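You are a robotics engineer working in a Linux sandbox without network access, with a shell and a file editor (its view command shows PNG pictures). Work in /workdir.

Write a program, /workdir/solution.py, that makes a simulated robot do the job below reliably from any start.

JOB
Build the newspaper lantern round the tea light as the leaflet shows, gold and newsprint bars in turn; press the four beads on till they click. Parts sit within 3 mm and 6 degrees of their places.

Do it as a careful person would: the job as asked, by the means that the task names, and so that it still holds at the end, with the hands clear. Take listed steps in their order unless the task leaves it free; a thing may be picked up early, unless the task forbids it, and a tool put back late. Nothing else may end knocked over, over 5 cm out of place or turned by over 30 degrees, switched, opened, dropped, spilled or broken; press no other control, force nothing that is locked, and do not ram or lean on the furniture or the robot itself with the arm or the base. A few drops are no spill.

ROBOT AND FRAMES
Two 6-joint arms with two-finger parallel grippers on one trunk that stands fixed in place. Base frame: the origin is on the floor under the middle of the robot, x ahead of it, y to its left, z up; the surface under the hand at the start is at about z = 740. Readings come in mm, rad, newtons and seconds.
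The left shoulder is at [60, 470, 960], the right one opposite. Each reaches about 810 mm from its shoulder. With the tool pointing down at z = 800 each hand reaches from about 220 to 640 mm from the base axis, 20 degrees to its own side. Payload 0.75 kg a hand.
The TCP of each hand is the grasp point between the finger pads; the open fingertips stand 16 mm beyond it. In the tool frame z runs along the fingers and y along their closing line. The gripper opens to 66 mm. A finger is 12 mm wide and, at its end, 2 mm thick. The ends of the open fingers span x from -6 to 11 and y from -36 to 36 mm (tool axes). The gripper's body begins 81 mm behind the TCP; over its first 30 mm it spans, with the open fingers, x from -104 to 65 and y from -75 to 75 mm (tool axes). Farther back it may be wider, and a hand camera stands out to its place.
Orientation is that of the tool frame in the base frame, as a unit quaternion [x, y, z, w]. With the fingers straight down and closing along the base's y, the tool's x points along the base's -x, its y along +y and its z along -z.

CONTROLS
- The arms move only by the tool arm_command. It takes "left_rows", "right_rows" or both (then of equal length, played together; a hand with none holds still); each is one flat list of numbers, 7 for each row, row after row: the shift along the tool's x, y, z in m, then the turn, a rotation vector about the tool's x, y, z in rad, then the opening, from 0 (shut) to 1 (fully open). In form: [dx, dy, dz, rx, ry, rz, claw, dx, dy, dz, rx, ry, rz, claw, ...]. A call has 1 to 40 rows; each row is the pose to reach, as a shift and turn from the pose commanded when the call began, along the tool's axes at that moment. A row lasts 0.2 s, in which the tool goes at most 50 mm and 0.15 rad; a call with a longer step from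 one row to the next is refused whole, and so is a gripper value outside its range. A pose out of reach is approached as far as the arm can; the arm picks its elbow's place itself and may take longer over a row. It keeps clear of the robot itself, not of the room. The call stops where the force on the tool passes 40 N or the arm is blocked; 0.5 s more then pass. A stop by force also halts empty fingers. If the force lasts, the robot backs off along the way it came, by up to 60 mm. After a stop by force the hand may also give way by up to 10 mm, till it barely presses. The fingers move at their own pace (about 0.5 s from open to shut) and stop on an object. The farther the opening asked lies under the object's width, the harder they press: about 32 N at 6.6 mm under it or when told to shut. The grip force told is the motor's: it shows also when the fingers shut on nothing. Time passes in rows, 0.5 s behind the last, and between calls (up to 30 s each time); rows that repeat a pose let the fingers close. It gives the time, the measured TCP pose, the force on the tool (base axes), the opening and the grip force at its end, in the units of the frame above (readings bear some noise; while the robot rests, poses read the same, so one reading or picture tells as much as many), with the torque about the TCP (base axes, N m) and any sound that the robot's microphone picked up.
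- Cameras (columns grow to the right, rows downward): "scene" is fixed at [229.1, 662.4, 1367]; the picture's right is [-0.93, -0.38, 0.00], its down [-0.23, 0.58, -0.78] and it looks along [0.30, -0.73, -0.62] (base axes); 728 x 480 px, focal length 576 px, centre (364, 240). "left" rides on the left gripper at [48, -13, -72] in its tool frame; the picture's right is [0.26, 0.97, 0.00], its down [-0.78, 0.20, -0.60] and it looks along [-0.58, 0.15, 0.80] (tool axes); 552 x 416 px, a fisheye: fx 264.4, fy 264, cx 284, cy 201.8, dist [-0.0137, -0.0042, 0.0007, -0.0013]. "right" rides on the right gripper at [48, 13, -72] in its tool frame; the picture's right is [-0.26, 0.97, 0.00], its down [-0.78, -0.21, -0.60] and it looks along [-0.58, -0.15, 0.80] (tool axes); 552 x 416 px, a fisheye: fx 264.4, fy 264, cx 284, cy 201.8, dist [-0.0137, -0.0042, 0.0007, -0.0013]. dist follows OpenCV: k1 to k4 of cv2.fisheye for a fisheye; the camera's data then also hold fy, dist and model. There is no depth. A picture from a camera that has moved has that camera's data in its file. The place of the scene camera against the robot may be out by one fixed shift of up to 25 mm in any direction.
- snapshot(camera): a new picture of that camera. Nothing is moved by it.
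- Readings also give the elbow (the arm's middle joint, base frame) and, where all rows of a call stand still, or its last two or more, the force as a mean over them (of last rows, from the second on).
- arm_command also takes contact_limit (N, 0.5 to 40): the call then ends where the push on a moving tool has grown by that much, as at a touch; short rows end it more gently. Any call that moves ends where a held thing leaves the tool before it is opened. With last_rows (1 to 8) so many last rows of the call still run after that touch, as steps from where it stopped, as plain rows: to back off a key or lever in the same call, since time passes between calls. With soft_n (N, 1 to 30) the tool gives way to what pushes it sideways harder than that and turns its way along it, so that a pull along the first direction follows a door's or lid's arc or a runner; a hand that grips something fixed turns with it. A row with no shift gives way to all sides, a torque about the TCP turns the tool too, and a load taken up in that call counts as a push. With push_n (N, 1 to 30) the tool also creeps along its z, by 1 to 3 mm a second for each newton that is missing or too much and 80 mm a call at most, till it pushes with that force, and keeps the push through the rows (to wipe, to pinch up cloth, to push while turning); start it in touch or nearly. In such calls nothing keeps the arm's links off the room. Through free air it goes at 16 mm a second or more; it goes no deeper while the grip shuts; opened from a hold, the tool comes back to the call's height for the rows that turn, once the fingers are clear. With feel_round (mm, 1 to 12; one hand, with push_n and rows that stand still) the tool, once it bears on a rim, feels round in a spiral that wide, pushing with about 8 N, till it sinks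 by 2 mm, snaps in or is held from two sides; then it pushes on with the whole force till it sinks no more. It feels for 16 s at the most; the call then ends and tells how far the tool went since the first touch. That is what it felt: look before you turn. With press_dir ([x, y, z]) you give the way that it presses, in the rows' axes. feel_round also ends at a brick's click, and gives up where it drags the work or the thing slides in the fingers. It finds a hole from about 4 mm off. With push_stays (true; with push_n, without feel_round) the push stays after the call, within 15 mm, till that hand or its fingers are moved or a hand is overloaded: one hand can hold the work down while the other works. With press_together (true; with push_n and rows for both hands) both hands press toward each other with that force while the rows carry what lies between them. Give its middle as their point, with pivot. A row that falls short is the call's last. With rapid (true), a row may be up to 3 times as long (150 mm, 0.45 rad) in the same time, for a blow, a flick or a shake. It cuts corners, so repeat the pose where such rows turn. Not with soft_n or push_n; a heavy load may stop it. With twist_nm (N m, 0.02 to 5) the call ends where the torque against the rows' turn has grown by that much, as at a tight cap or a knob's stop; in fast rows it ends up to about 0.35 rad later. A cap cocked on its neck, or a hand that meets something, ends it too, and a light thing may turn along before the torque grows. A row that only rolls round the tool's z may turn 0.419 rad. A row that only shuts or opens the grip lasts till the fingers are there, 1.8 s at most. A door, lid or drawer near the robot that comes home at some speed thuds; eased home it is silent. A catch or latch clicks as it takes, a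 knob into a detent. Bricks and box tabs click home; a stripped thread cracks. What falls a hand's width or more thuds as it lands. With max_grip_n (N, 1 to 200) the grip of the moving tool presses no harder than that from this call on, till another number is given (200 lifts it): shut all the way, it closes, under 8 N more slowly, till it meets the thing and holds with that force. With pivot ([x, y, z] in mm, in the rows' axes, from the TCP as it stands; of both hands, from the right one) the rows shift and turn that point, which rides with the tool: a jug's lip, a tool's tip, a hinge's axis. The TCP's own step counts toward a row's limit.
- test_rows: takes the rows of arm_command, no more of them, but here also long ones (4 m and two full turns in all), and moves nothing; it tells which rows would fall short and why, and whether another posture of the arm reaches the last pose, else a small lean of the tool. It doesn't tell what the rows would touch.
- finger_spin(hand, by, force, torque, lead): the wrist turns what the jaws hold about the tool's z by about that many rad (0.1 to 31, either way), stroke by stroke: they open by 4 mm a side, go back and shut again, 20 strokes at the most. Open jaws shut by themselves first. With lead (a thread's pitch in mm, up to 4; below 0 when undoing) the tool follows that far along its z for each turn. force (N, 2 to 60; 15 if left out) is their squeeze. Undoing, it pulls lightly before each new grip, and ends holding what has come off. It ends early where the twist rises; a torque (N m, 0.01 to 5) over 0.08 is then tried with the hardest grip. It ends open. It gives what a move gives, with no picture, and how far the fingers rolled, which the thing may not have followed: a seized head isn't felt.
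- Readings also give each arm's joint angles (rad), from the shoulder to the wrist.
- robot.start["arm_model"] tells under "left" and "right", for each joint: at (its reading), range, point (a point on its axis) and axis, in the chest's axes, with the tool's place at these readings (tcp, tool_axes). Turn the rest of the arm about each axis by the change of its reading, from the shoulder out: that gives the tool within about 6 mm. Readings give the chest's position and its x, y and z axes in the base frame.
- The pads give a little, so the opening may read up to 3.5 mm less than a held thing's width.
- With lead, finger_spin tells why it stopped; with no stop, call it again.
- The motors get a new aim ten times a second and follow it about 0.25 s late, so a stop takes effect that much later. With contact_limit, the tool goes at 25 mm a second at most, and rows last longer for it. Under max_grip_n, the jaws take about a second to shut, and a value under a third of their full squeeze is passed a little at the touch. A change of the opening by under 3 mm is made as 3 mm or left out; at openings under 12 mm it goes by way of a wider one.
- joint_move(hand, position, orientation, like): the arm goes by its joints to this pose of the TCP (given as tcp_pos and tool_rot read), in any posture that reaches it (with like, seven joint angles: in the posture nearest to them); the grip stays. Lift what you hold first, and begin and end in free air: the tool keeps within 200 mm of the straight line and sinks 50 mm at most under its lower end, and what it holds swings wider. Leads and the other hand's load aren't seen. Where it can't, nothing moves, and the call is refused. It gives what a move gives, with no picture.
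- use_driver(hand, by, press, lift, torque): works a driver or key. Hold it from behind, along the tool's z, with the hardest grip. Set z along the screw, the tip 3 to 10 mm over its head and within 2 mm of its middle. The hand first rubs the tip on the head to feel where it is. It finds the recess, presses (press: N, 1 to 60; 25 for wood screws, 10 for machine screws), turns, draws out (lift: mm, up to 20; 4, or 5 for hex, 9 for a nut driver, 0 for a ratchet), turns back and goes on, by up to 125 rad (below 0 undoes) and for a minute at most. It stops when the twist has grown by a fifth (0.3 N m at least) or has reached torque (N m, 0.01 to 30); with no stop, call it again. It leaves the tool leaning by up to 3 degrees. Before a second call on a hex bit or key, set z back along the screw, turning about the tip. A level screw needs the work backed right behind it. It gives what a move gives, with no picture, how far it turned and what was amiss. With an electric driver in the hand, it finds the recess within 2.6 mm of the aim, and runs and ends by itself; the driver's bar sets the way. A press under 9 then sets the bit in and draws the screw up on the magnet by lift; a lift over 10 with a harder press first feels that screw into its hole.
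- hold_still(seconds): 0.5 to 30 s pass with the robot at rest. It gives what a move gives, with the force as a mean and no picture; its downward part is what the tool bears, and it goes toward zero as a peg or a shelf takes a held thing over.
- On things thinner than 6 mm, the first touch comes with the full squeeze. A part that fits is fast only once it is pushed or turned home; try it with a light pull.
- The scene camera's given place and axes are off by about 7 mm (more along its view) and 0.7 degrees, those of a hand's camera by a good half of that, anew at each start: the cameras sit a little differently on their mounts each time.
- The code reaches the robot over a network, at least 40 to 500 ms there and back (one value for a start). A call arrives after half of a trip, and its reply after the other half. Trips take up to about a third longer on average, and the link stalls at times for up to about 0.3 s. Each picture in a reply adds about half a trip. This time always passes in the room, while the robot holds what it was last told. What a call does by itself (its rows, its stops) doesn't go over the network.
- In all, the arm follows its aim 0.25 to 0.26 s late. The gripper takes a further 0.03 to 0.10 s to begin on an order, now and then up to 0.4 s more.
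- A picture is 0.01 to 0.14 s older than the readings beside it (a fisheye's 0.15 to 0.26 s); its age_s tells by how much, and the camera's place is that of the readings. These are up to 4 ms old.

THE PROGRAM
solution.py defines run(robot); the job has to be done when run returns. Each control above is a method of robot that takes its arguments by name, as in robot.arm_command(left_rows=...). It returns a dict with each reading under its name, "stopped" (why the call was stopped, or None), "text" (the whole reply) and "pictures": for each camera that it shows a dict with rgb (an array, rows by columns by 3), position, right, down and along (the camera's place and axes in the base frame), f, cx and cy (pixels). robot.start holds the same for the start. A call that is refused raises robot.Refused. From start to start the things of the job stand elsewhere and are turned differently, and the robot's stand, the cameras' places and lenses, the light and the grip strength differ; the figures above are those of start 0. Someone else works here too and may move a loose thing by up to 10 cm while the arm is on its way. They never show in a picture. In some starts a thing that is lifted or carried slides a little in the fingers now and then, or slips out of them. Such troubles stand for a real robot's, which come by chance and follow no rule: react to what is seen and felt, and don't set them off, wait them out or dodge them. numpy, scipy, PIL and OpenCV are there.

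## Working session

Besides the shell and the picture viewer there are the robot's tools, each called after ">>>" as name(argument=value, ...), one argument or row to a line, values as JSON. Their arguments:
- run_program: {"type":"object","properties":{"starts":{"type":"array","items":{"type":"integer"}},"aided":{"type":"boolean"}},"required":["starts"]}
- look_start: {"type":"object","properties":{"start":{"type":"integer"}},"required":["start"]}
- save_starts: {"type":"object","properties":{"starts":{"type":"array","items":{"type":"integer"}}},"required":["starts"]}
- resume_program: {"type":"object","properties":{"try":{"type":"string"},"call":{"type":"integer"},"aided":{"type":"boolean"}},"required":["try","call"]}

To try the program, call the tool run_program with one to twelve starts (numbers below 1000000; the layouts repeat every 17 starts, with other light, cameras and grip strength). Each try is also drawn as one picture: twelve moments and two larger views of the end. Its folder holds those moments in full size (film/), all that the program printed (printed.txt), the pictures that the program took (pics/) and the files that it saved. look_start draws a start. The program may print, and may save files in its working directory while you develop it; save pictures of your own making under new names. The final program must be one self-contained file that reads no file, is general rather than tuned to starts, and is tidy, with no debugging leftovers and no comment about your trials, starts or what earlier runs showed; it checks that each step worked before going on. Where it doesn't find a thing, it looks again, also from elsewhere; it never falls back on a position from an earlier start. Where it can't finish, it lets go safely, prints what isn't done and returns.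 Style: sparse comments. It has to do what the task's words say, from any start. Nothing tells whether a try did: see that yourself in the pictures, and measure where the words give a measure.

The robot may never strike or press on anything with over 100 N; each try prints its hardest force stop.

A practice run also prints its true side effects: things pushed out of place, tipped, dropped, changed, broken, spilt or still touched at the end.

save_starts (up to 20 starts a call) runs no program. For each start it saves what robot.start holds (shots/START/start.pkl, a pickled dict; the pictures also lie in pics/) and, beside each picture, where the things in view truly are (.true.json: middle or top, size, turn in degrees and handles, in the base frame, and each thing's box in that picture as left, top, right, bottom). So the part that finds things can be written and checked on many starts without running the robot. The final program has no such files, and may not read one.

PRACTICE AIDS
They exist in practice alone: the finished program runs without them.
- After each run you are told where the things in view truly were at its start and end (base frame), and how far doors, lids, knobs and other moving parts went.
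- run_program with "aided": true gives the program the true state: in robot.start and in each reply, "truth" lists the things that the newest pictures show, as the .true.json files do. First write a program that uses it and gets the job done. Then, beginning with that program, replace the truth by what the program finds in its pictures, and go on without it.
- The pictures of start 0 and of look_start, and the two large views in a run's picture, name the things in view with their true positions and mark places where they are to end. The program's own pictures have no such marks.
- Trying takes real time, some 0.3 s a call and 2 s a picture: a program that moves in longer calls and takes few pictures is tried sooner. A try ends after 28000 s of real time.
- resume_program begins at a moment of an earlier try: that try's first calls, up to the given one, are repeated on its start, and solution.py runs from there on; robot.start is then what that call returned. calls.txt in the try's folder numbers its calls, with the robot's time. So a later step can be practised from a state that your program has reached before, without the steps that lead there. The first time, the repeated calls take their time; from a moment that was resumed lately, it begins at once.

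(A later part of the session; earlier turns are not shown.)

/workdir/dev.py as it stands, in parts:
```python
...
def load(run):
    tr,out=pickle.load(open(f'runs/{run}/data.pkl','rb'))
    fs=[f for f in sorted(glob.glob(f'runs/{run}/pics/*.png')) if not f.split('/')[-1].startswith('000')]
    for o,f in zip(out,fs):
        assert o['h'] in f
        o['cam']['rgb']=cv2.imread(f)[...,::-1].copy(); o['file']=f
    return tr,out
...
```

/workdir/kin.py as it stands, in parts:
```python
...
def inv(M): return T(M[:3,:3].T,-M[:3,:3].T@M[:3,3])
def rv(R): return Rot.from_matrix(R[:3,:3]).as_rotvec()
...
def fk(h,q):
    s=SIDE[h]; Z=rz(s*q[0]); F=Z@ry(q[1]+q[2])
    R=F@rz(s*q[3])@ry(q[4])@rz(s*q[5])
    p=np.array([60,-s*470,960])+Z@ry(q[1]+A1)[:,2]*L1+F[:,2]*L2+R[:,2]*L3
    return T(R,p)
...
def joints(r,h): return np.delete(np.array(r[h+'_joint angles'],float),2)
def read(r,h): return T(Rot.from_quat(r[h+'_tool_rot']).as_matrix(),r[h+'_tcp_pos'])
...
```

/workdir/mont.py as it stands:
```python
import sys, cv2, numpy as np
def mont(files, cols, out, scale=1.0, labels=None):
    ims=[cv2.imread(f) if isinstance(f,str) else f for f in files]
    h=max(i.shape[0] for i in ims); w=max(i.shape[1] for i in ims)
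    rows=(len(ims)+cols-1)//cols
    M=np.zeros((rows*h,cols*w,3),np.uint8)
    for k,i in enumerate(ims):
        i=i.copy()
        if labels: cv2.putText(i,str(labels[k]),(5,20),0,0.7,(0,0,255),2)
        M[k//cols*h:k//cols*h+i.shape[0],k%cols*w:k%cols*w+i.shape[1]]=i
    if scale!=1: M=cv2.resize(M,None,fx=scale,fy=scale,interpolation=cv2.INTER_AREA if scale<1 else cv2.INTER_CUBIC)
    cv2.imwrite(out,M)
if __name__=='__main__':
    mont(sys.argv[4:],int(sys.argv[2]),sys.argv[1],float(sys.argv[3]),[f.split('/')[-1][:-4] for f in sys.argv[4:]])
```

```bash
cd /workdir; cat src/d_view.py kin.py dev.py build.py
```

```text
# ---------------------------------------------------------------- pictures

class View:
    """A fisheye picture with the camera's pose in the site frame."""

    def __init__(self, picture, camera):
        self.camera = camera
        self.focal = np.array([picture['f'], picture.get('fy', picture['f'])], float)
        self.centre = np.array([picture['cx'], picture['cy']], float)
        self.dist = np.array(picture['dist'], float)
        self.rgb = np.asarray(picture['rgb'], np.float32)
        logs = np.log(cv2.GaussianBlur(self.rgb, (0, 0), 0.6) + 4)
        self.looks = np.dstack([logs[..., 0] - logs[..., 1], logs[..., 2] - logs[..., 1], logs[..., 1]])
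        lit = self.looks[::3, ::3][self.looks[::3, ::3, 2] > 4.2]
        blueness = lit[:, 1] - lit[:, 0]
        self.blue = np.median(lit[blueness > np.percentile(blueness, 97) - 0.12], 0)
        red, blue, level = (self.blue + LOOKS).T
        self.colours = np.exp(level[:, None] + np.c_[red, 0 * red, blue])

    def pixels(self, rays):
        d = rays @ self.camera[:3, :3]
        r = np.maximum(np.hypot(d[..., 0], d[..., 1]), 1e-9)
        angle = np.arctan2(r, d[..., 2])
        bent = angle * np.polyval(np.r_[self.dist[::-1], 1], np.minimum(angle, 1.4) ** 2)
        return self.centre + self.focal * d[..., :2] * (bent / r)[..., None]

    def project(self, points):
        return self.pixels(np.asarray(points, float) - self.camera[:3, 3])

    def shows(self, pixels, margin=2):
        size = np.array(self.rgb.shape[1::-1])
        return (np.all((pixels > margin) & (pixels < size - 1 - margin), -1)
                & (np.linalg.norm(pixels - self.centre, axis=-1) < 0.98 * self.focal[0] - margin))

    @staticmethod
    def sample(image, pixels):
        grid = np.ascontiguousarray(pixels, np.float32)
        return cv2.remap(image, grid, None, cv2.INTER_LINEAR, borderMode=cv2.BORDER_REPLICATE)


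class Edges:
    """The outline points of a body that a view should show, and how well each offset across them fits."""

    CHROMA = np.array([1.0, 1.0, 0.35])
    STEP = 0.5

    def __init__(self, view, solids, place, others, reach, spacing=4.0):
        eye, focal = view.camera[:3, 3], view.focal[0]
        local = carry(inv(place), eye)
        points, outs, inner = [], [], []
        for solid in solids:
            p, tangent = solid.outline(local, spacing / focal)
            out = unit(np.cross(p - local, tangent))
            points.append(p)
            outs.append(out * np.sign(np.sum(out * (p - solid.centre), 1))[:, None])
            inner.append(np.full(len(p), solid.stuff))
        points, outs, inner = carry(place, np.vstack(points)), np.vstack(outs) @ place[:3, :3].T, np.hstack(inner)
        keep = view.shows(view.project(points), 4)
        points, outs, inner = points[keep], outs[keep], inner[keep]
        far, rays = np.linalg.norm(points - eye, axis=1), unit(points - eye)
        sides = np.cross(rays, outs)
        probes = [(1, 0), (3, 0), (-1.5, 0), (1.5, 2.5), (1.5, -2.5)]
        probes = unit(np.vstack([rays + (a * outs + b * sides) / focal for a, b in probes]))
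        depth, stuff, which = (a.reshape(5, -1) for a in cast([(solids, place)] + others, eye, probes))
        outer = stuff[0]
        contrast = (LOOKS[outer] - LOOKS[inner]) * self.CHROMA
        keep = (np.all((depth[[0, 1, 3, 4]] > far - 1) | (stuff[[0, 1, 3, 4]] == TABLE), 0) & (stuff[1] == outer)
                & (which[2] == 0) & (stuff[2] == inner) & (np.linalg.norm(contrast, axis=1) > 0.13))
        self.points, self.outs, self.inner, self.outer = points[keep], outs[keep], inner[keep], outer[keep]
        self.scale, contrast = focal / far[keep], contrast[keep]
        self.offsets = np.arange(-reach - 4, reach + 4.1, self.STEP)
        self.score = np.zeros((keep.sum(), len(self.offsets)))
        if not keep.any():
            return
        lines = rays[keep, None] + outs[keep, None] * self.offsets[:, None] / focal
        grids = [view.pixels(lines + k * sides[keep, None] / focal) for k in (-1.3, 0, 1.3)]
        looks = sum(view.sample(view.looks, grid) for grid in grids) / 3 * self.CHROMA
        size = np.linalg.norm(contrast, axis=1)[:, None]
        slope = gaussian_filter1d(np.einsum('nsc,nc->ns', looks, contrast), 2, 1, order=1) / size ** 2
        self.score = np.clip(slope * 7.5, 0, 1.3) * view.shows(grids[1])
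        # For the exact place, a mix of the channels that is blind to the shading of the inner stuff.
        inside, outside = view.colours[self.inner], view.colours[self.outer]
        blind = outside - unit(inside) * np.sum(outside * unit(inside), 1)[:, None]
        distinct = np.linalg.norm(blind, axis=1) > 0.07 * np.linalg.norm(outside, axis=1)
        mix = np.where((distinct & (self.inner != BLACK))[:, None], blind, outside - inside)
        profile = np.einsum('nsc,nc->ns', sum(view.sample(view.rgb, grid) for grid in grids), mix)
        self.sharp = np.maximum(gaussian_filter1d(profile, 2, 1, order=1), 0)
        self.trust = np.minimum(size[:, 0] / 0.45, 1) ** 2

    def peaks(self, expected, width):
        """The best edge near each expected offset, and its strength."""
        rows = np.arange(len(self.score))
        top = np.zeros_like(self.score)
        top[:, 1:-1] = self.score[:, 1:-1] * ((self.score[:, 1:-1] >= self.score[:, :-2])
                                              & (self.score[:, 1:-1] >= self.score[:, 2:]))
        k = np.argmax(np.minimum(top, 0.8) * np.exp(-0.5 * ((self.offsets - expected[:, None]) / (2 * width)) ** 2), 1)
        strength = np.minimum(top[rows, k], 0.8) / 0.8
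        near = np.exp(-0.5 * ((np.arange(len(self.offsets)) - k[:, None]) / 4.0) ** 2)
        k = np.clip(np.argmax(self.sharp * near * (self.score > 0.1), 1), 1, len(self.offsets) - 2)
        a, b, c = (self.sharp[rows, k + i] for i in (-1, 0, 1))
        fine = np.clip((a - c) / np.minimum(2 * (a - 2 * b + c), -1e-6), -1, 1)
        return self.offsets[k] + self.STEP * fine, strength


class Fit:
    """A body's pose fitted to views, starting from a guess with the given spreads along and about its own axes."""

    def __init__(self, sights, guess, spread, reaches=(10, 4), prior=None):
        prior = guess if prior is None else prior
        stiffness = np.diag(1 / np.square(spread))
        self.place, self.cover, self.count, self.spread = guess, 0.0, 0, np.diag(np.square(spread))
        for reach in reaches:
            self.edges = [Edges(view, solids, self.place, others, reach) for view, solids, others in sights]
            edges = [e for e in self.edges if len(e.points)]
            if not edges:
                self.cover, self.count = 0.0, 0
                return
            back = inv(self.place)
            points = carry(back, np.vstack([e.points for e in edges]))
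            outs = np.vstack([e.outs for e in edges]) @ self.place[:3, :3]
            slopes = np.c_[outs, np.cross(points, outs)] * np.hstack([e.scale for e in edges])[:, None]
            trust = np.hstack([e.trust for e in edges])
            cuts = np.cumsum([len(e.points) for e in edges])[:-1]
            pull, move = twist(back @ prior), np.zeros(6)
            for width in np.geomspace(reach * 0.6, max(0.7, reach / 8), 7):
                expected = slopes @ move
                found, strength = np.hstack([e.peaks(x, width) for e, x in zip(edges, np.split(expected, cuts))])
                weight = trust * strength ** 2 / (1 + ((found - expected) / width) ** 2) ** 2 / (1 + width ** 2)
                normal = slopes.T @ (slopes * weight[:, None]) + stiffness
                move = np.linalg.solve(normal, slopes.T @ (weight * found) + stiffness @ pull)
            self.place = self.place @ untwist(move)
            self.misses = found - slopes @ move
            self.slopes, self.weight = slopes, weight
            self.good = (np.abs(self.misses) < 1.5) & (strength > 0.4)
            self.count, self.spread = int(self.good.sum()), np.linalg.inv(normal)
            self.cover = float(trust @ self.good / trust.sum())
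import numpy as np
from scipy.spatial.transform import Rotation as Rot
SIDE={'left':-1.0,'right':1.0}
def rx(a): c,s=np.cos(a),np.sin(a); return np.array([[1,0,0],[0,c,-s],[0,s,c]])
def ry(a): c,s=np.cos(a),np.sin(a); return np.array([[c,0,s],[0,1,0],[-s,0,c]])
def rz(a): c,s=np.cos(a),np.sin(a); return np.array([[c,-s,0],[s,c,0],[0,0,1]])
def T(R=np.eye(3),p=(0,0,0)):
    M=np.eye(4); M[:3,:3]=R; M[:3,3]=p; return M
def inv(M): return T(M[:3,:3].T,-M[:3,:3].T@M[:3,3])
def rv(R): return Rot.from_matrix(R[:3,:3]).as_rotvec()
def rm(v): return Rot.from_rotvec(v).as_matrix()
L1=np.hypot(300,60); A1=np.arctan2(60,300); L2=300.; L3=200.
def fk(h,q):
    s=SIDE[h]; Z=rz(s*q[0]); F=Z@ry(q[1]+q[2])
    R=F@rz(s*q[3])@ry(q[4])@rz(s*q[5])
    p=np.array([60,-s*470,960])+Z@ry(q[1]+A1)[:,2]*L1+F[:,2]*L2+R[:,2]*L3
    return T(R,p)
def ik(h,M,near=None):
    s=SIDE[h]; w=M[:3,3]-L3*M[:3,2]-[60,-s*470,960]
    az=np.arctan2(w[1],w[0]); d=np.linalg.norm(w)
    c=(d*d-L1*L1-L2*L2)/(2*L1*L2)
    if abs(c)>1: return None
    e=np.arccos(c); up=np.arctan2(np.hypot(w[0],w[1]),w[2])-np.arctan2(L2*np.sin(e),L1+L2*np.cos(e))
    q1=up-A1; q2=e+A1
    W=(rz(az)@ry(q1+q2)).T@M[:3,:3]
    return np.array([s*az,q1,q2,s*np.arctan2(W[1,2],W[0,2]),np.arccos(W[2,2]),s*np.arctan2(W[2,1],-W[2,0])])
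def joints(r,h): return np.delete(np.array(r[h+'_joint angles'],float),2)
def read(r,h): return T(Rot.from_quat(r[h+'_tool_rot']).as_matrix(),r[h+'_tcp_pos'])
def jac(h,q):
    M=fk(h,q); J=np.zeros((6,6))
    for j in range(6):
        d=np.zeros(6); d[j]=1e-5; N=fk(h,q+d)
        J[:3,j]=(N[:3,3]-M[:3,3])/1e-5; J[3:,j]=rv(N[:3,:3]@M[:3,:3].T)/1e-5
    return J
DOWN=ry(np.pi)
class Arm:
    def __init__(s,robot,h):
        s.robot=robot; s.h=h; s.r=robot.start; s.op=1.0; s.cmd=read(robot.start,h); s.log=[]
    def jm(s,M):
        s.r=s.robot.joint_move(hand=s.h,position=[float(x) for x in M[:3,3]],orientation=[float(x) for x in Rot.from_matrix(M[:3,:3]).as_quat()])
        s.cmd=M.copy(); s.note([M]); return s.r
    def note(s,Ms):
        r=s.r; h=s.h
        s.log.append(dict(path=[ik(h,M) for M in Ms],qc=ik(h,s.cmd),q=joints(r,h),M=read(r,h),f=r[h+'_wrist_force'],m=r[h+'_moment'],t=r['time_s'],stopped=r['stopped'],w=r[h+'_width']))
    def rows(s,Ms,op=None,**kw):
        if op is not None: s.op=op
        rows=[]
        for M in Ms:
            D=inv(s.cmd)@M; rows+=list(D[:3,3]/1000)+list(rv(D))+[s.op]
        s.r=s.robot.arm_command(**{s.h+'_rows':[float(x) for x in rows]},**kw)
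        s.cmd=Ms[-1].copy(); s.note(Ms); return s.r
    def line(s,M,step=40,**kw):
        w=rv(s.cmd[:3,:3].T@M[:3,:3]); d=M[:3,3]-s.cmd[:3,3]
        n=int(max(1,np.ceil(np.linalg.norm(d)/step),np.ceil(np.linalg.norm(w)/0.13)))
        return s.rows([T(s.cmd[:3,:3]@rm(w*i/n),s.cmd[:3,3]+d*i/n) for i in range(1,n+1)],**kw)
import pickle,glob,cv2,numpy as np
from mont import mont
np.set_printoptions(precision=2,suppress=True,linewidth=200)
def load(run):
    tr,out=pickle.load(open(f'runs/{run}/data.pkl','rb'))
    fs=[f for f in sorted(glob.glob(f'runs/{run}/pics/*.png')) if not f.split('/')[-1].startswith('000')]
    for o,f in zip(out,fs):
        assert o['h'] in f
        o['cam']['rgb']=cv2.imread(f)[...,::-1].copy(); o['file']=f
    return tr,out
from lib import *
def campose(c): return pose(np.c_[c['right'],c['down'],c['along']],c['position'])
def draw(view,bodies=None,fits=(),scale=2):
    im=cv2.resize(view.rgb[...,::-1].astype('u1'),None,fx=scale,fy=scale,interpolation=cv2.INTER_CUBIC)
    def dots(P,col):
        for (x,y),c in zip((view.project(P)+0.5)*scale-0.5,col):
            if abs(x)<5000 and abs(y)<5000: cv2.circle(im,(int(round(x)),int(round(y))),1,c,-1)
    for solids,place in bodies or []:
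        loc=carry(inv(place),view.camera[:3,3])
        for s in solids:
            p,_=s.outline(loc,1/70); dots(carry(place,p),[(255,0,255)]*len(p))
    for f in fits:
        if f.count: dots(f.edges[0].points,[(0,255,0) if g else (0,0,255) for g in f.good])
    return im
def calib(D,h):
    sights=[]
    for o in D:
        if o['tag']=='open' and o['h']==h:
            v=View(o['cam'],inv(o['M'])@campose(o['cam']))
            ends=[finger(s,[(z,xs,np.add(ys,o['w']/2)) for z,xs,ys in FINGER_END]) for s in (-1,1)]
            sights.append((v,ends,[]))
    f=Fit(sights,pose(),[3]*3+[.005]*3,reaches=(25,10,4,4))
    return inv(f.place)@sights[0][0].camera, sights[0][0].camera, f
def located(run):
    tr,D=load(run); F=np.array([t['centre'] for t in tr if t['name']=='lantern foot'][0]); S=shift(F[0],F[1],752)
    mount={h:calib(D,h) for h in ('left','right')}
    for o in D:
        m,nom,_=mount[o['h']]
        o['read']=campose(o['cam'])@inv(nom); tool=inv(S)@o['read']
        v=View(o['cam'],tool@m)
        f=Fit([(v,BOARD+FOOT,finger_bodies(tool,o['w'])+[(TABLE_TOP,pose())])],pose(),[20,20,20,.1,.1,.1],reaches=(40,20,8,4,4))
        v.camera=inv(f.place)@v.camera; o['v']=v; o['fit']=f; o['tool']=inv(f.place)@tool; o['S']=S
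    return tr,D,S
def rect(v,o,ex,ey,xs,ys):
    u,w=np.meshgrid(xs,ys); P=np.array(o,float)+u[...,None]*np.array(ex)+w[...,None]*np.array(ey)
    return cv2.remap(v.rgb,v.project(P).astype('f4'),None,cv2.INTER_CUBIC).clip(0,255).astype('u1')[...,::-1].copy()
def grid(im,xs,ys,d):
    for x in np.arange(np.ceil(xs.min()/d)*d,xs.max(),d):
        for y in np.arange(np.ceil(ys.min()/d)*d,ys.max(),d):
            cv2.circle(im,(int(np.argmin(abs(xs-x))),int(np.argmin(abs(ys-y)))),1,(0,0,255) if abs(x*y)>1e-6 else (255,0,0),-1)
    return im
KIND={'gold bar':'gold','newsprint bar':'newsprint','bangle crown':'crown','battery tea light':'light','top bead':'bead'}
def true_parts(tr,S):
    out=[]
    for t in tr:
        if t['name'] in KIND:
            k=KIND[t['name']]; p=np.array(t['centre'])-S[:3,3]+[0,0,{'light':-18,'bead':-1}.get(k,0)]
            out.append((k,pose(rz(np.radians(t['yaw'])),p),t['tilt']))
    return out
import glob
src=''.join(open(f).read() for f in sorted(glob.glob('/workdir/src/*.py')))
open('/workdir/lib.py','w').write(src)
```

View /workdir/start0/pics/000_scene.png

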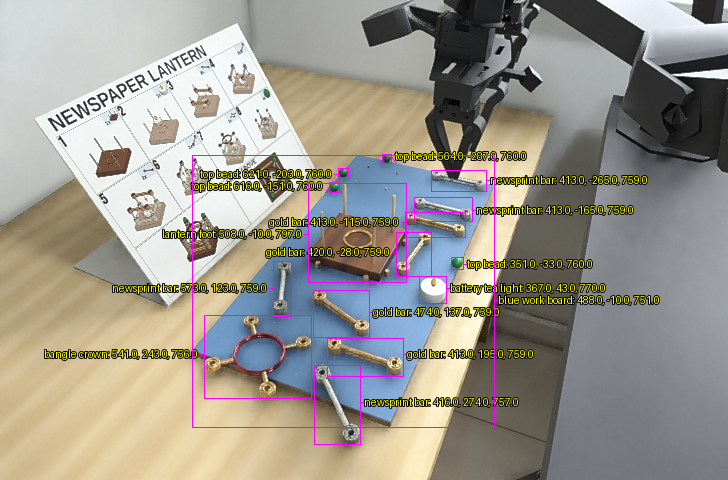

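View /workdir/start0/pics/000_right.png

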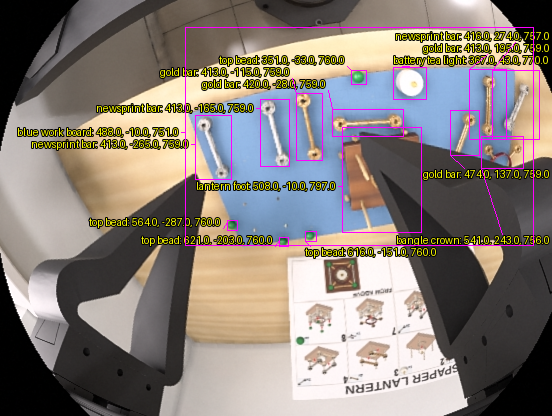

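```bash
cd /workdir; cat > t10.py <<'E'
import json,glob,numpy as np
for s in range(17):
    T={}
    for f in sorted(glob.glob(f'shots/{s}/pics/*.true.json')+glob.glob(f'shots/{s}/*.true.json')):
        d=json.load(open(f))
        d=d if isinstance(d,list) else d.get('things',d)
        for t in d: T[(t['name'],tuple(t['centre']))]=t
    F=[t for t in T.values() if t['name']=='lantern foot'][0]['centre']
    K={'gold bar':'G','newsprint bar':'N','bangle crown':'C','battery tea light':'L','top bead':'b'}
    print(s,F[:2],' '.join(f"{K[t['name']]}({t['centre'][0]-F[0]},{t['centre'][1]-F[1]},{t['centre'][2]-752}|{t['yaw']},{t['tilt']})" for t in sorted(T.values(),key=lambda t:t['name']) if t['name'] in K))
print([t for t in T.values()][:3])
E
python t10.py; cat mont.py; cat solution.py
```

```text
0 [508.0, -10.0] C(33.0,253.0,4.0|-94.0,0) L(-141.0,53.0,18.0|-70.0,0) G(-34.0,147.0,7.0|159.0,0) G(-88.0,-18.0,7.0|85.0,0) G(-95.0,205.0,7.0|0.0,0) G(-95.0,-105.0,7.0|0.0,0) N(65.0,133.0,7.0|114.0,0) N(-95.0,-155.0,7.0|0.0,0) N(-92.0,284.0,5.0|139.0,16) N(-95.0,-255.0,7.0|0.0,0) b(56.0,-277.0,8.0|38.0,0) b(-157.0,-23.0,8.0|141.0,0) b(113.0,-193.0,8.0|-69.0,0) b(108.0,-141.0,8.0|-47.0,0)
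1 [458.0, -60.0] C(67.0,186.0,4.0|3.0,0) L(98.0,-226.0,18.0|99.0,0) G(-95.0,105.0,7.0|0.0,0) G(-95.0,-205.0,7.0|0.0,0) G(-95.0,205.0,7.0|0.0,0) G(-110.0,-122.0,7.0|46.0,0) N(-153.0,4.0,7.0|87.0,0) N(93.0,-126.0,7.0|-108.0,0) N(-54.0,268.0,7.0|8.0,0) N(-112.0,-252.0,7.0|-178.0,0) b(-40.0,142.0,8.0|-53.0,0) b(51.0,-264.0,8.0|16.0,0) b(108.0,-316.0,-4.0|-6.0,109) b(129.0,-23.0,-4.0|-126.0,0)
2 [508.0, -10.0] C(61.0,141.0,4.0|167.0,0) L(8.0,-101.0,18.0|99.0,0) G(-113.0,-11.0,7.0|84.0,0) G(-55.0,-212.0,7.0|-20.0,0) G(28.0,293.0,3.0|141.0,13) G(-95.0,-105.0,7.0|0.0,0) N(-95.0,155.0,7.0|0.0,0) N(-95.0,-155.0,7.0|0.0,0) N(-134.0,245.0,7.0|-59.0,0) N(-73.0,-278.0,7.0|167.0,0) b(102.0,-298.0,-4.0|-139.0,155) b(88.0,-124.0,8.0|33.0,0) b(111.0,-201.0,8.0|-10.0,0) b(77.0,-212.0,8.0|170.0,0)
3 [458.0, -60.0] C(65.0,160.0,4.0|97.0,0) L(99.0,-273.0,18.0|-34.0,0) G(-95.0,105.0,7.0|0.0,0) G(-99.0,-284.0,5.0|49.0,14) G(-130.0,-37.0,6.0|179.0,1) G(-95.0,-105.0,7.0|0.0,0) N(-124.0,194.0,7.0|144.0,0) N(61.0,-133.0,7.0|-91.0,0) N(-95.0,255.0,7.0|0.0,0) N(10.0,-256.0,6.0|-92.0,1) b(-89.0,18.0,8.0|-63.0,0) b(68.0,-222.0,8.0|21.0,0) b(88.0,-30.0,8.0|136.0,0) b(133.0,-59.0,-4.0|173.0,0)
4 [508.0, -10.0] C(50.0,175.0,4.0|-82.0,0) L(-9.0,-163.0,18.0|-10.0,0) G(103.0,-27.0,7.0|81.0,0) G(-95.0,-205.0,7.0|0.0,0) G(-95.0,205.0,7.0|0.0,0) G(-118.0,-156.0,7.0|178.0,0) N(-123.0,105.0,7.0|159.0,0) N(-114.0,6.0,7.0|-92.0,0) N(-113.0,283.0,5.0|13.0,31) N(10.0,-277.0,6.0|-72.0,2) b(115.0,-274.0,8.0|-38.0,0) b(63.0,-138.0,8.0|36.0,0) b(-157.0,-38.0,8.0|136.0,0) b(118.0,-115.0,8.0|145.0,0)
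5 [458.0, -60.0] C(71.0,232.0,4.0|-166.0,0) L(32.0,-126.0,18.0|-169.0,0) G(-134.0,96.0,7.0|-147.0,0) G(-95.0,-205.0,7.0|0.0,0) G(-95.0,205.0,7.0|0.0,0) G(-95.0,-105.0,7.0|0.0,0) N(-95.0,155.0,7.0|0.0,0) N(-95.0,-155.0,7.0|0.0,0) N(-123.0,288.0,5.0|-105.0,11) N(-81.0,-279.0,7.0|14.0,0) b(-24.0,86.0,8.0|130.0,0) b(-129.0,-70.0,8.0|117.0,0) b(111.0,-109.0,8.0|119.0,0) b(91.0,21.0,8.0|-116.0,0)
6 [458.0, -60.0] C(27.0,150.0,4.0|7.0,0) L(27.0,-116.0,18.0|-15.0,0) G(-99.0,192.0,7.0|-178.0,0) G(-144.0,-197.0,7.0|-91.0,0) G(141.0,159.0,-2.0|-90.0,90) G(-127.0,-24.0,7.0|-153.0,0) N(-95.0,155.0,7.0|0.0,0) N(96.0,3.0,7.0|-76.0,0) N(53.0,287.0,5.0|62.0,12) N(-1.0,-287.0,4.0|-164.0,20) b(-126.0,-295.0,-4.0|-136.0,0) b(-17.0,-188.0,8.0|-58.0,0) b(-136.0,-114.0,8.0|110.0,0) b(113.0,-222.0,8.0|75.0,0)
7 [458.0, -60.0] C(66.0,197.0,4.0|-29.0,0) L(102.0,-76.0,18.0|85.0,0) G(-120.0,65.0,7.0|63.0,0) G(-95.0,-205.0,7.0|0.0,0) G(-56.0,230.0,7.0|-74.0,0) G(-105.0,-109.0,7.0|175.0,0) N(-95.0,155.0,7.0|0.0,0) N(-95.0,-155.0,7.0|0.0,0) N(-142.0,288.0,4.0|69.0,11) N(-125.0,-295.0,2.0|-150.0,9) b(125.0,-317.0,-3.0|81.0,79) b(48.0,-98.0,8.0|107.0,0) b(-149.0,-54.0,8.0|92.0,0) b(-14.0,-241.0,8.0|-9.0,0)
8 [458.0, -10.0] C(71.0,173.0,4.0|86.0,0) L(110.0,-199.0,18.0|-47.0,0) G(-95.0,105.0,7.0|0.0,0) G(-95.0,-205.0,7.0|0.0,0) G(-74.0,212.0,7.0|-4.0,0) G(-93.0,-95.0,7.0|167.0,0) N(-77.0,166.0,7.0|-173.0,0) N(-95.0,-155.0,7.0|0.0,0) N(-125.0,1.0,7.0|-46.0,0) N(96.0,-288.0,-5.0|-176.0,0) b(13.0,-265.0,8.0|-148.0,0) b(-27.0,-245.0,8.0|-67.0,0) b(-86.0,-250.0,8.0|-163.0,0) b(144.0,-33.0,-4.0|-30.0,155)
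9 [458.0, -60.0] C(26.0,129.0,4.0|-176.0,0) L(60.0,-110.0,18.0|-90.0,0) G(-125.0,10.0,7.0|128.0,0) G(-10.0,-206.0,7.0|179.0,0) G(-95.0,205.0,7.0|0.0,0) G(96.0,-12.0,7.0|-83.0,0) N(48.0,287.0,4.0|144.0,16) N(-64.0,-115.0,7.0|1.0,0) N(-76.0,258.0,7.0|21.0,0) N(-105.0,-301.0,-2.0|3.0,90) b(17.0,-100.0,8.0|-12.0,0) b(104.0,-236.0,8.0|-96.0,0) b(68.0,-206.0,8.0|-57.0,0) b(117.0,-197.0,8.0|147.0,0)
10 [408.0, -110.0] C(50.0,279.0,4.0|-164.0,0) L(83.0,-107.0,18.0|28.0,0) G(-106.0,175.0,7.0|-64.0,0) G(-95.0,-205.0,7.0|0.0,0) G(0.0,159.0,7.0|-164.0,0) G(-95.0,-105.0,7.0|0.0,0) N(-108.0,-15.0,7.0|58.0,0) N(26.0,-240.0,7.0|94.0,0) N(-79.0,286.0,4.0|170.0,27) N(-82.0,-259.0,7.0|16.0,0) b(114.0,-256.0,8.0|168.0,0) b(62.0,-275.0,8.0|-163.0,0) b(-20.0,93.0,8.0|-25.0,0) b(22.0,-161.0,8.0|107.0,0)
11 [458.0, -60.0] C(82.0,152.0,4.0|174.0,0) L(-124.0,-55.0,18.0|-108.0,0) G(-128.0,56.0,7.0|26.0,0) G(121.0,-295.0,4.0|101.0,10) G(-95.0,205.0,7.0|0.0,0) G(55.0,-101.0,7.0|-173.0,0) N(-95.0,155.0,7.0|0.0,0) N(-95.0,-155.0,7.0|0.0,0) N(104.0,-17.0,7.0|-113.0,0) N(-128.0,-274.0,6.0|76.0,2) b(157.0,-180.0,-4.0|168.0,131) b(-40.0,-260.0,8.0|130.0,0) b(-172.0,-69.0,-4.0|-110.0,0) b(-49.0,-93.0,8.0|86.0,0)
12 [458.0, -10.0] C(38.0,151.0,4.0|6.0,0) L(-81.0,94.0,18.0|-82.0,0) G(-85.0,-17.0,7.0|93.0,0) G(-151.0,-254.0,6.0|94.0,1) G(-102.0,274.0,6.0|142.0,3) G(-129.0,-40.0,7.0|85.0,0) N(91.0,-11.0,7.0|81.0,0) N(30.0,-154.0,7.0|56.0,0) N(59.0,294.0,-2.0|179.0,90) N(-45.0,-289.0,4.0|-122.0,12) b(36.0,-292.0,-4.0|-29.0,0) b(-104.0,-290.0,-4.0|116.0,0) b(-59.0,-117.0,8.0|-123.0,0) b(90.0,-276.0,8.0|-104.0,0)
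13 [508.0, -10.0] C(65.0,261.0,4.0|-111.0,0) L(-25.0,-264.0,18.0|-103.0,0) G(-95.0,105.0,7.0|0.0,0) G(-58.0,-193.0,7.0|-178.0,0) G(-119.0,176.0,7.0|-152.0,0) G(-85.0,-103.0,7.0|173.0,0) N(65.0,117.0,7.0|-163.0,0) N(71.0,-204.0,7.0|81.0,0) N(-105.0,286.0,4.0|29.0,18) N(70.0,-304.0,-2.0|179.0,90) b(52.0,-107.0,8.0|-35.0,0) b(-75.0,-265.0,8.0|47.0,0) b(-92.0,-2.0,8.0|-97.0,0) b(-127.0,-230.0,8.0|74.0,0)
14 [458.0, -60.0] C(80.0,-153.0,4.0|98.0,0) L(102.0,-38.0,18.0|133.0,0) G(-136.0,29.0,7.0|100.0,0) G(-95.0,-205.0,7.0|0.0,0) G(-95.0,205.0,7.0|0.0,0) G(-95.0,-105.0,7.0|0.0,0) N(-95.0,155.0,7.0|0.0,0) N(-127.0,-56.0,7.0|-178.0,0) N(-83.0,290.0,4.0|95.0,10) N(-112.0,-154.0,7.0|176.0,0) b(-10.0,-214.0,8.0|1.0,0) b(-90.0,6.0,8.0|-62.0,0) b(-43.0,-265.0,8.0|-83.0,0) b(-90.0,-272.0,8.0|73.0,0)
15 [508.0, -10.0] C(73.0,192.0,4.0|-88.0,0) L(97.0,-209.0,18.0|12.0,0) G(-95.0,105.0,7.0|0.0,0) G(-95.0,-205.0,7.0|0.0,0) G(-95.0,205.0,7.0|0.0,0) G(-89.0,-134.0,7.0|-174.0,0) N(-88.0,161.0,7.0|9.0,0) N(-96.0,-27.0,7.0|87.0,0) N(-95.0,255.0,7.0|0.0,0) N(-95.0,-255.0,7.0|0.0,0) b(110.0,-75.0,8.0|-167.0,0) b(-131.0,-67.0,8.0|-100.0,0) b(-102.0,-294.0,-4.0|-125.0,0) b(117.0,89.0,8.0|46.0,0)
16 [508.0, -10.0] C(73.0,144.0,4.0|72.0,0) L(-101.0,127.0,18.0|20.0,0) G(49.0,289.0,2.0|4.0,16) G(-38.0,-286.0,5.0|95.0,11) G(-128.0,64.0,7.0|-170.0,0) G(-5.0,-139.0,7.0|-75.0,0) N(-96.0,198.0,7.0|-173.0,0) N(-95.0,-155.0,7.0|0.0,0) N(-101.0,287.0,2.0|8.0,9) N(-138.0,-282.0,6.0|140.0,17) b(116.0,-61.0,8.0|86.0,0) b(70.0,-112.0,8.0|-67.0,0) b(-151.0,-24.0,8.0|-47.0,0) b(44.0,-241.0,8.0|-54.0,0)
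[{'name': 'battery tea light', 'centre': [407.0, 117.0, 770.0], 'size': [38.0, 38.0, 36.0], 'yaw': 20.0, 'tilt': 0, 'foot_top_z': [752.0, 788.0], 'box': [346, 302, 364, 324]}, {'name': 'gold bar', 'centre': [557.0, 279.0, 754.0], 'size': [104.0, 20.0, 14.0], 'yaw': 4.0, 'tilt': 16, 'foot_top_z': [739.0, 769.0], 'box': [208, 318, 257, 350]}, {'name': 'gold bar', 'centre': [470.0, -296.0, 757.0], 'size': [104.0, 20.0, 14.0], 'yaw': 95.0, 'tilt': 11, 'foot_top_z': [740.0, 774.0], 'box': [434, 151, 462, 180]}]
import sys, cv2, numpy as np
def mont(files, cols, out, scale=1.0, labels=None):
    ims=[cv2.imread(f) if isinstance(f,str) else f for f in files]
    h=max(i.shape[0] for i in ims); w=max(i.shape[1] for i in ims)
    rows=(len(ims)+cols-1)//cols
    M=np.zeros((rows*h,cols*w,3),np.uint8)
    for k,i in enumerate(ims):
        i=i.copy()
        if labels: cv2.putText(i,str(labels[k]),(5,20),0,0.7,(0,0,255),2)
        M[k//cols*h:k//cols*h+i.shape[0],k%cols*w:k%cols*w+i.shape[1]]=i
    if scale!=1: M=cv2.resize(M,None,fx=scale,fy=scale,interpolation=cv2.INTER_AREA if scale<1 else cv2.INTER_CUBIC)
    cv2.imwrite(out,M)
if __name__=='__main__':
    mont(sys.argv[4:],int(sys.argv[2]),sys.argv[1],float(sys.argv[3]),[f.split('/')[-1][:-4] for f in sys.argv[4:]])
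import sys,pickle; sys.path.insert(0,'/workdir')
from kin import *
def run(robot):
    rng=np.random.default_rng(1); logs=[]
    for h,M in [('right',T(rz(1.57)@ry(-0.6)@DOWN,[500,-90,900])),('left',T(rz(-0.3)@ry(-0.1)@DOWN,[350,250,830]))]:
        a=Arm(robot,h); a.jm(T(M[:3,:3],M[:3,3]+[0,0,40])); a.line(M,step=4)
        for i in range(6): a.r=robot.hold_still(seconds=0.5); a.note([a.cmd])
        q0=ik(h,M); q=q0.copy()
        for i in range(60):
            q=q+rng.normal(size=6)*[.004,.009,.008,.008,.008,.012]*(0 if i%6==5 else 1)-0.1*(q-q0)*(i%6!=5); a.rows([fk(h,q)])
        a.jm(T(DOWN,[300,-SIDE[h]*400,1000])); logs.append(a.log[:-1])
    pickle.dump(logs,open('log.pkl','wb'))
```

```bash
cd /workdir; cat > t10.py <<'E'
import pickle,numpy as np
from kin import *
np.set_printoptions(precision=4,suppress=True,linewidth=200)
for s in [0,1,2,3,7,11,16]:
    r=pickle.load(open(f'shots/{s}/start.pkl','rb'))
    for h in ('left','right'):
        D=inv(fk(h,joints(r,h)))@read(r,h); print(s,h,D[:3,3],rv(D),r['chest position'] if 'chest position' in r else '')
print({k:v for k,v in r.items() if k not in('pictures','text','arm_model')})
print({k:v for k,v in r['pictures']['left'].items() if k!='rgb'})
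print(r['arm_model']['left'])
E
python t10.py; ls runs; cat runs/008*/calls.txt | head -12
```

```text
0 left [ 0.4128  0.3817 -0.2446] [ 0.0018 -0.0016 -0.002 ] [0.1, 0.0, 960.1]
0 right [0.259  0.4666 0.1213] [ 0.0002  0.0004 -0.002 ] [0.1, 0.0, 960.1]
1 left [ 0.9329  0.0505 -0.1758] [-0.0012 -0.0005 -0.001 ] [0.2, -0.2, 960.0]
1 right [ 0.0142 -0.5176  0.0466] [ 0.0028 -0.0006  0.    ] [0.2, -0.2, 960.0]
2 left [ 0.3596  0.1152 -0.9208] [ 0.0007 -0.0003 -0.0023] [0.1, 0.0, 959.8]
2 right [ 0.1233 -0.012   0.0616] [-0.0012 -0.      0.002 ] [0.1, 0.0, 959.8]
3 left [-0.2947  0.7962 -0.7738] [ 0.0016 -0.0007 -0.002 ] [0.1, 0.1, 960.1]
3 right [ 0.3887  0.1177 -0.5571] [-0.0003 -0.0028 -0.0008] [0.1, 0.1, 960.1]
7 left [ 0.5004  0.1024 -0.513 ] [ 0.0001 -0.0005 -0.    ] [0.1, -0.0, 960.1]
7 right [-0.2588 -0.5804 -0.2113] [ 0.     -0.0015  0.002 ] [0.1, -0.0, 960.1]
11 left [-0.3983  0.0747 -0.4769] [ 0.0025 -0.0012 -0.002 ] [-0.2, 0.1, 959.9]
11 right [0.2049 0.0874 0.0418] [-0.0007 -0.0003 -0.    ] [-0.2, 0.1, 959.9]
16 left [ 0.1161  0.0003 -0.0741] [-0.0005  0.     -0.    ] [0.0, 0.2, 960.0]
16 right [ 0.0421 -0.3378 -0.6183] [-0.0017  0.0014 -0.    ] [0.0, 0.2, 960.0]
{'stopped': None, 'time_s': 0.0, 'left_tcp_pos': [410.5, 274.8, 1045.5], 'left_tool_rot': [0.001, 1.0, 0.003, -0.005], 'left_wrist_force': [1.3, 0.8, 0.7], 'left_moment': [0.02, 0.03, -0.03], 'left_width': 66.0, 'left_grip_force': 0.0, 'left_joint angles': [0.508, 0.148, 0.0, 1.431, 0.0, 1.574, 0.506], 'left_elbow': [150.1, 420.0, 1248.0], 'right_tcp_pos': [278.1, -82.9, 1083.4], 'right_tool_rot': [-0.001, 1.0, -0.005, -0.004], 'right_wrist_force': [0.4, 0.6, 1.1], 'right_moment': [-0.04, 0.01, -0.04], 'right_width': 66.0, 'right_grip_force': 0.1, 'right_joint angles': [1.058, 0.326, 0.0, 1.051, 0.0,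 1.778, 1.056], 'right_elbow': [135.0, -337.0, 1225.0], 'chest position': [0.0, 0.2, 960.0], 'chest axes': [[1.0, 0.0, 0.0], [0.0, 1.0, 0.0], [0.0, 0.0, 1.0]]}
{'position': array([ 363. ,  262.1, 1117.6]), 'right': array([-0.2557,  0.9668,  0.0075]), 'down': array([0.7822, 0.2023, 0.5893]), 'along': array([ 0.5681,  0.1565, -0.8079]), 'f': 264.4, 'cx': 284.0, 'cy': 201.8, 'fy': 264.0, 'dist': array([-0.0137, -0.0042,  0.0007, -0.0013]), 'model': 'fisheye', 'age_s': 0.208}
{'at': [0.50772, 0.14905, 0.0, 1.43065, 0.00035, 1.57446, 0.50527], 'range': [[-3.05433, 3.05433], [-1.81514, 1.22173], [0.0, 0.0], [0.03491, 3.10669], [-3.05433, 3.05433], [-1.8326, 2.19911], [-3.05433, 3.05433]], 'point': [[60.0, 470.0, -48.1], [60.0, 470.0, 0.0], [60.0, 470.0, 0.0], [150.4, 419.7, 287.8], [325.1, 322.5, 286.1], [412.5, 273.9, 285.2], [411.4, 274.5, 180.5]], 'axis': [[0.0, 0.0, -1.0], [0.4862, 0.8738, 0.0], [0.0, 0.0, 0.0], [0.4862, 0.8738, 0.0], [-0.8738, 0.4862, 0.0088], [0.4862, 0.8739, -0.0003], [0.011, -0.0058, 0.9999]], 'slides': [False, False, False, False, False, False, False], 'tcp': [410.4, 275.0, 85.5], 'tool_axes': [[-0.9999, 0.0016, 0.0102], [0.0017, 1.0, 0.0058], [-0.0102, 0.0058, -0.9999]]}
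002_start1
003_start0
004_start0
005_start0
006_start0
007_start0
007_start11
007_start14
008_start4
008_start9
1 2.4 s joint_move
2 5.3 s arm_command
3 6.7 s hold_still
4 8.2 s hold_still
5 9.6 s hold_still
6 11.1 s hold_still
7 12.5 s hold_still
8 14.0 s hold_still
9 15.2 s arm_command
10 16.3 s arm_command
11 17.5 s arm_command
12 18.6 s arm_command
```

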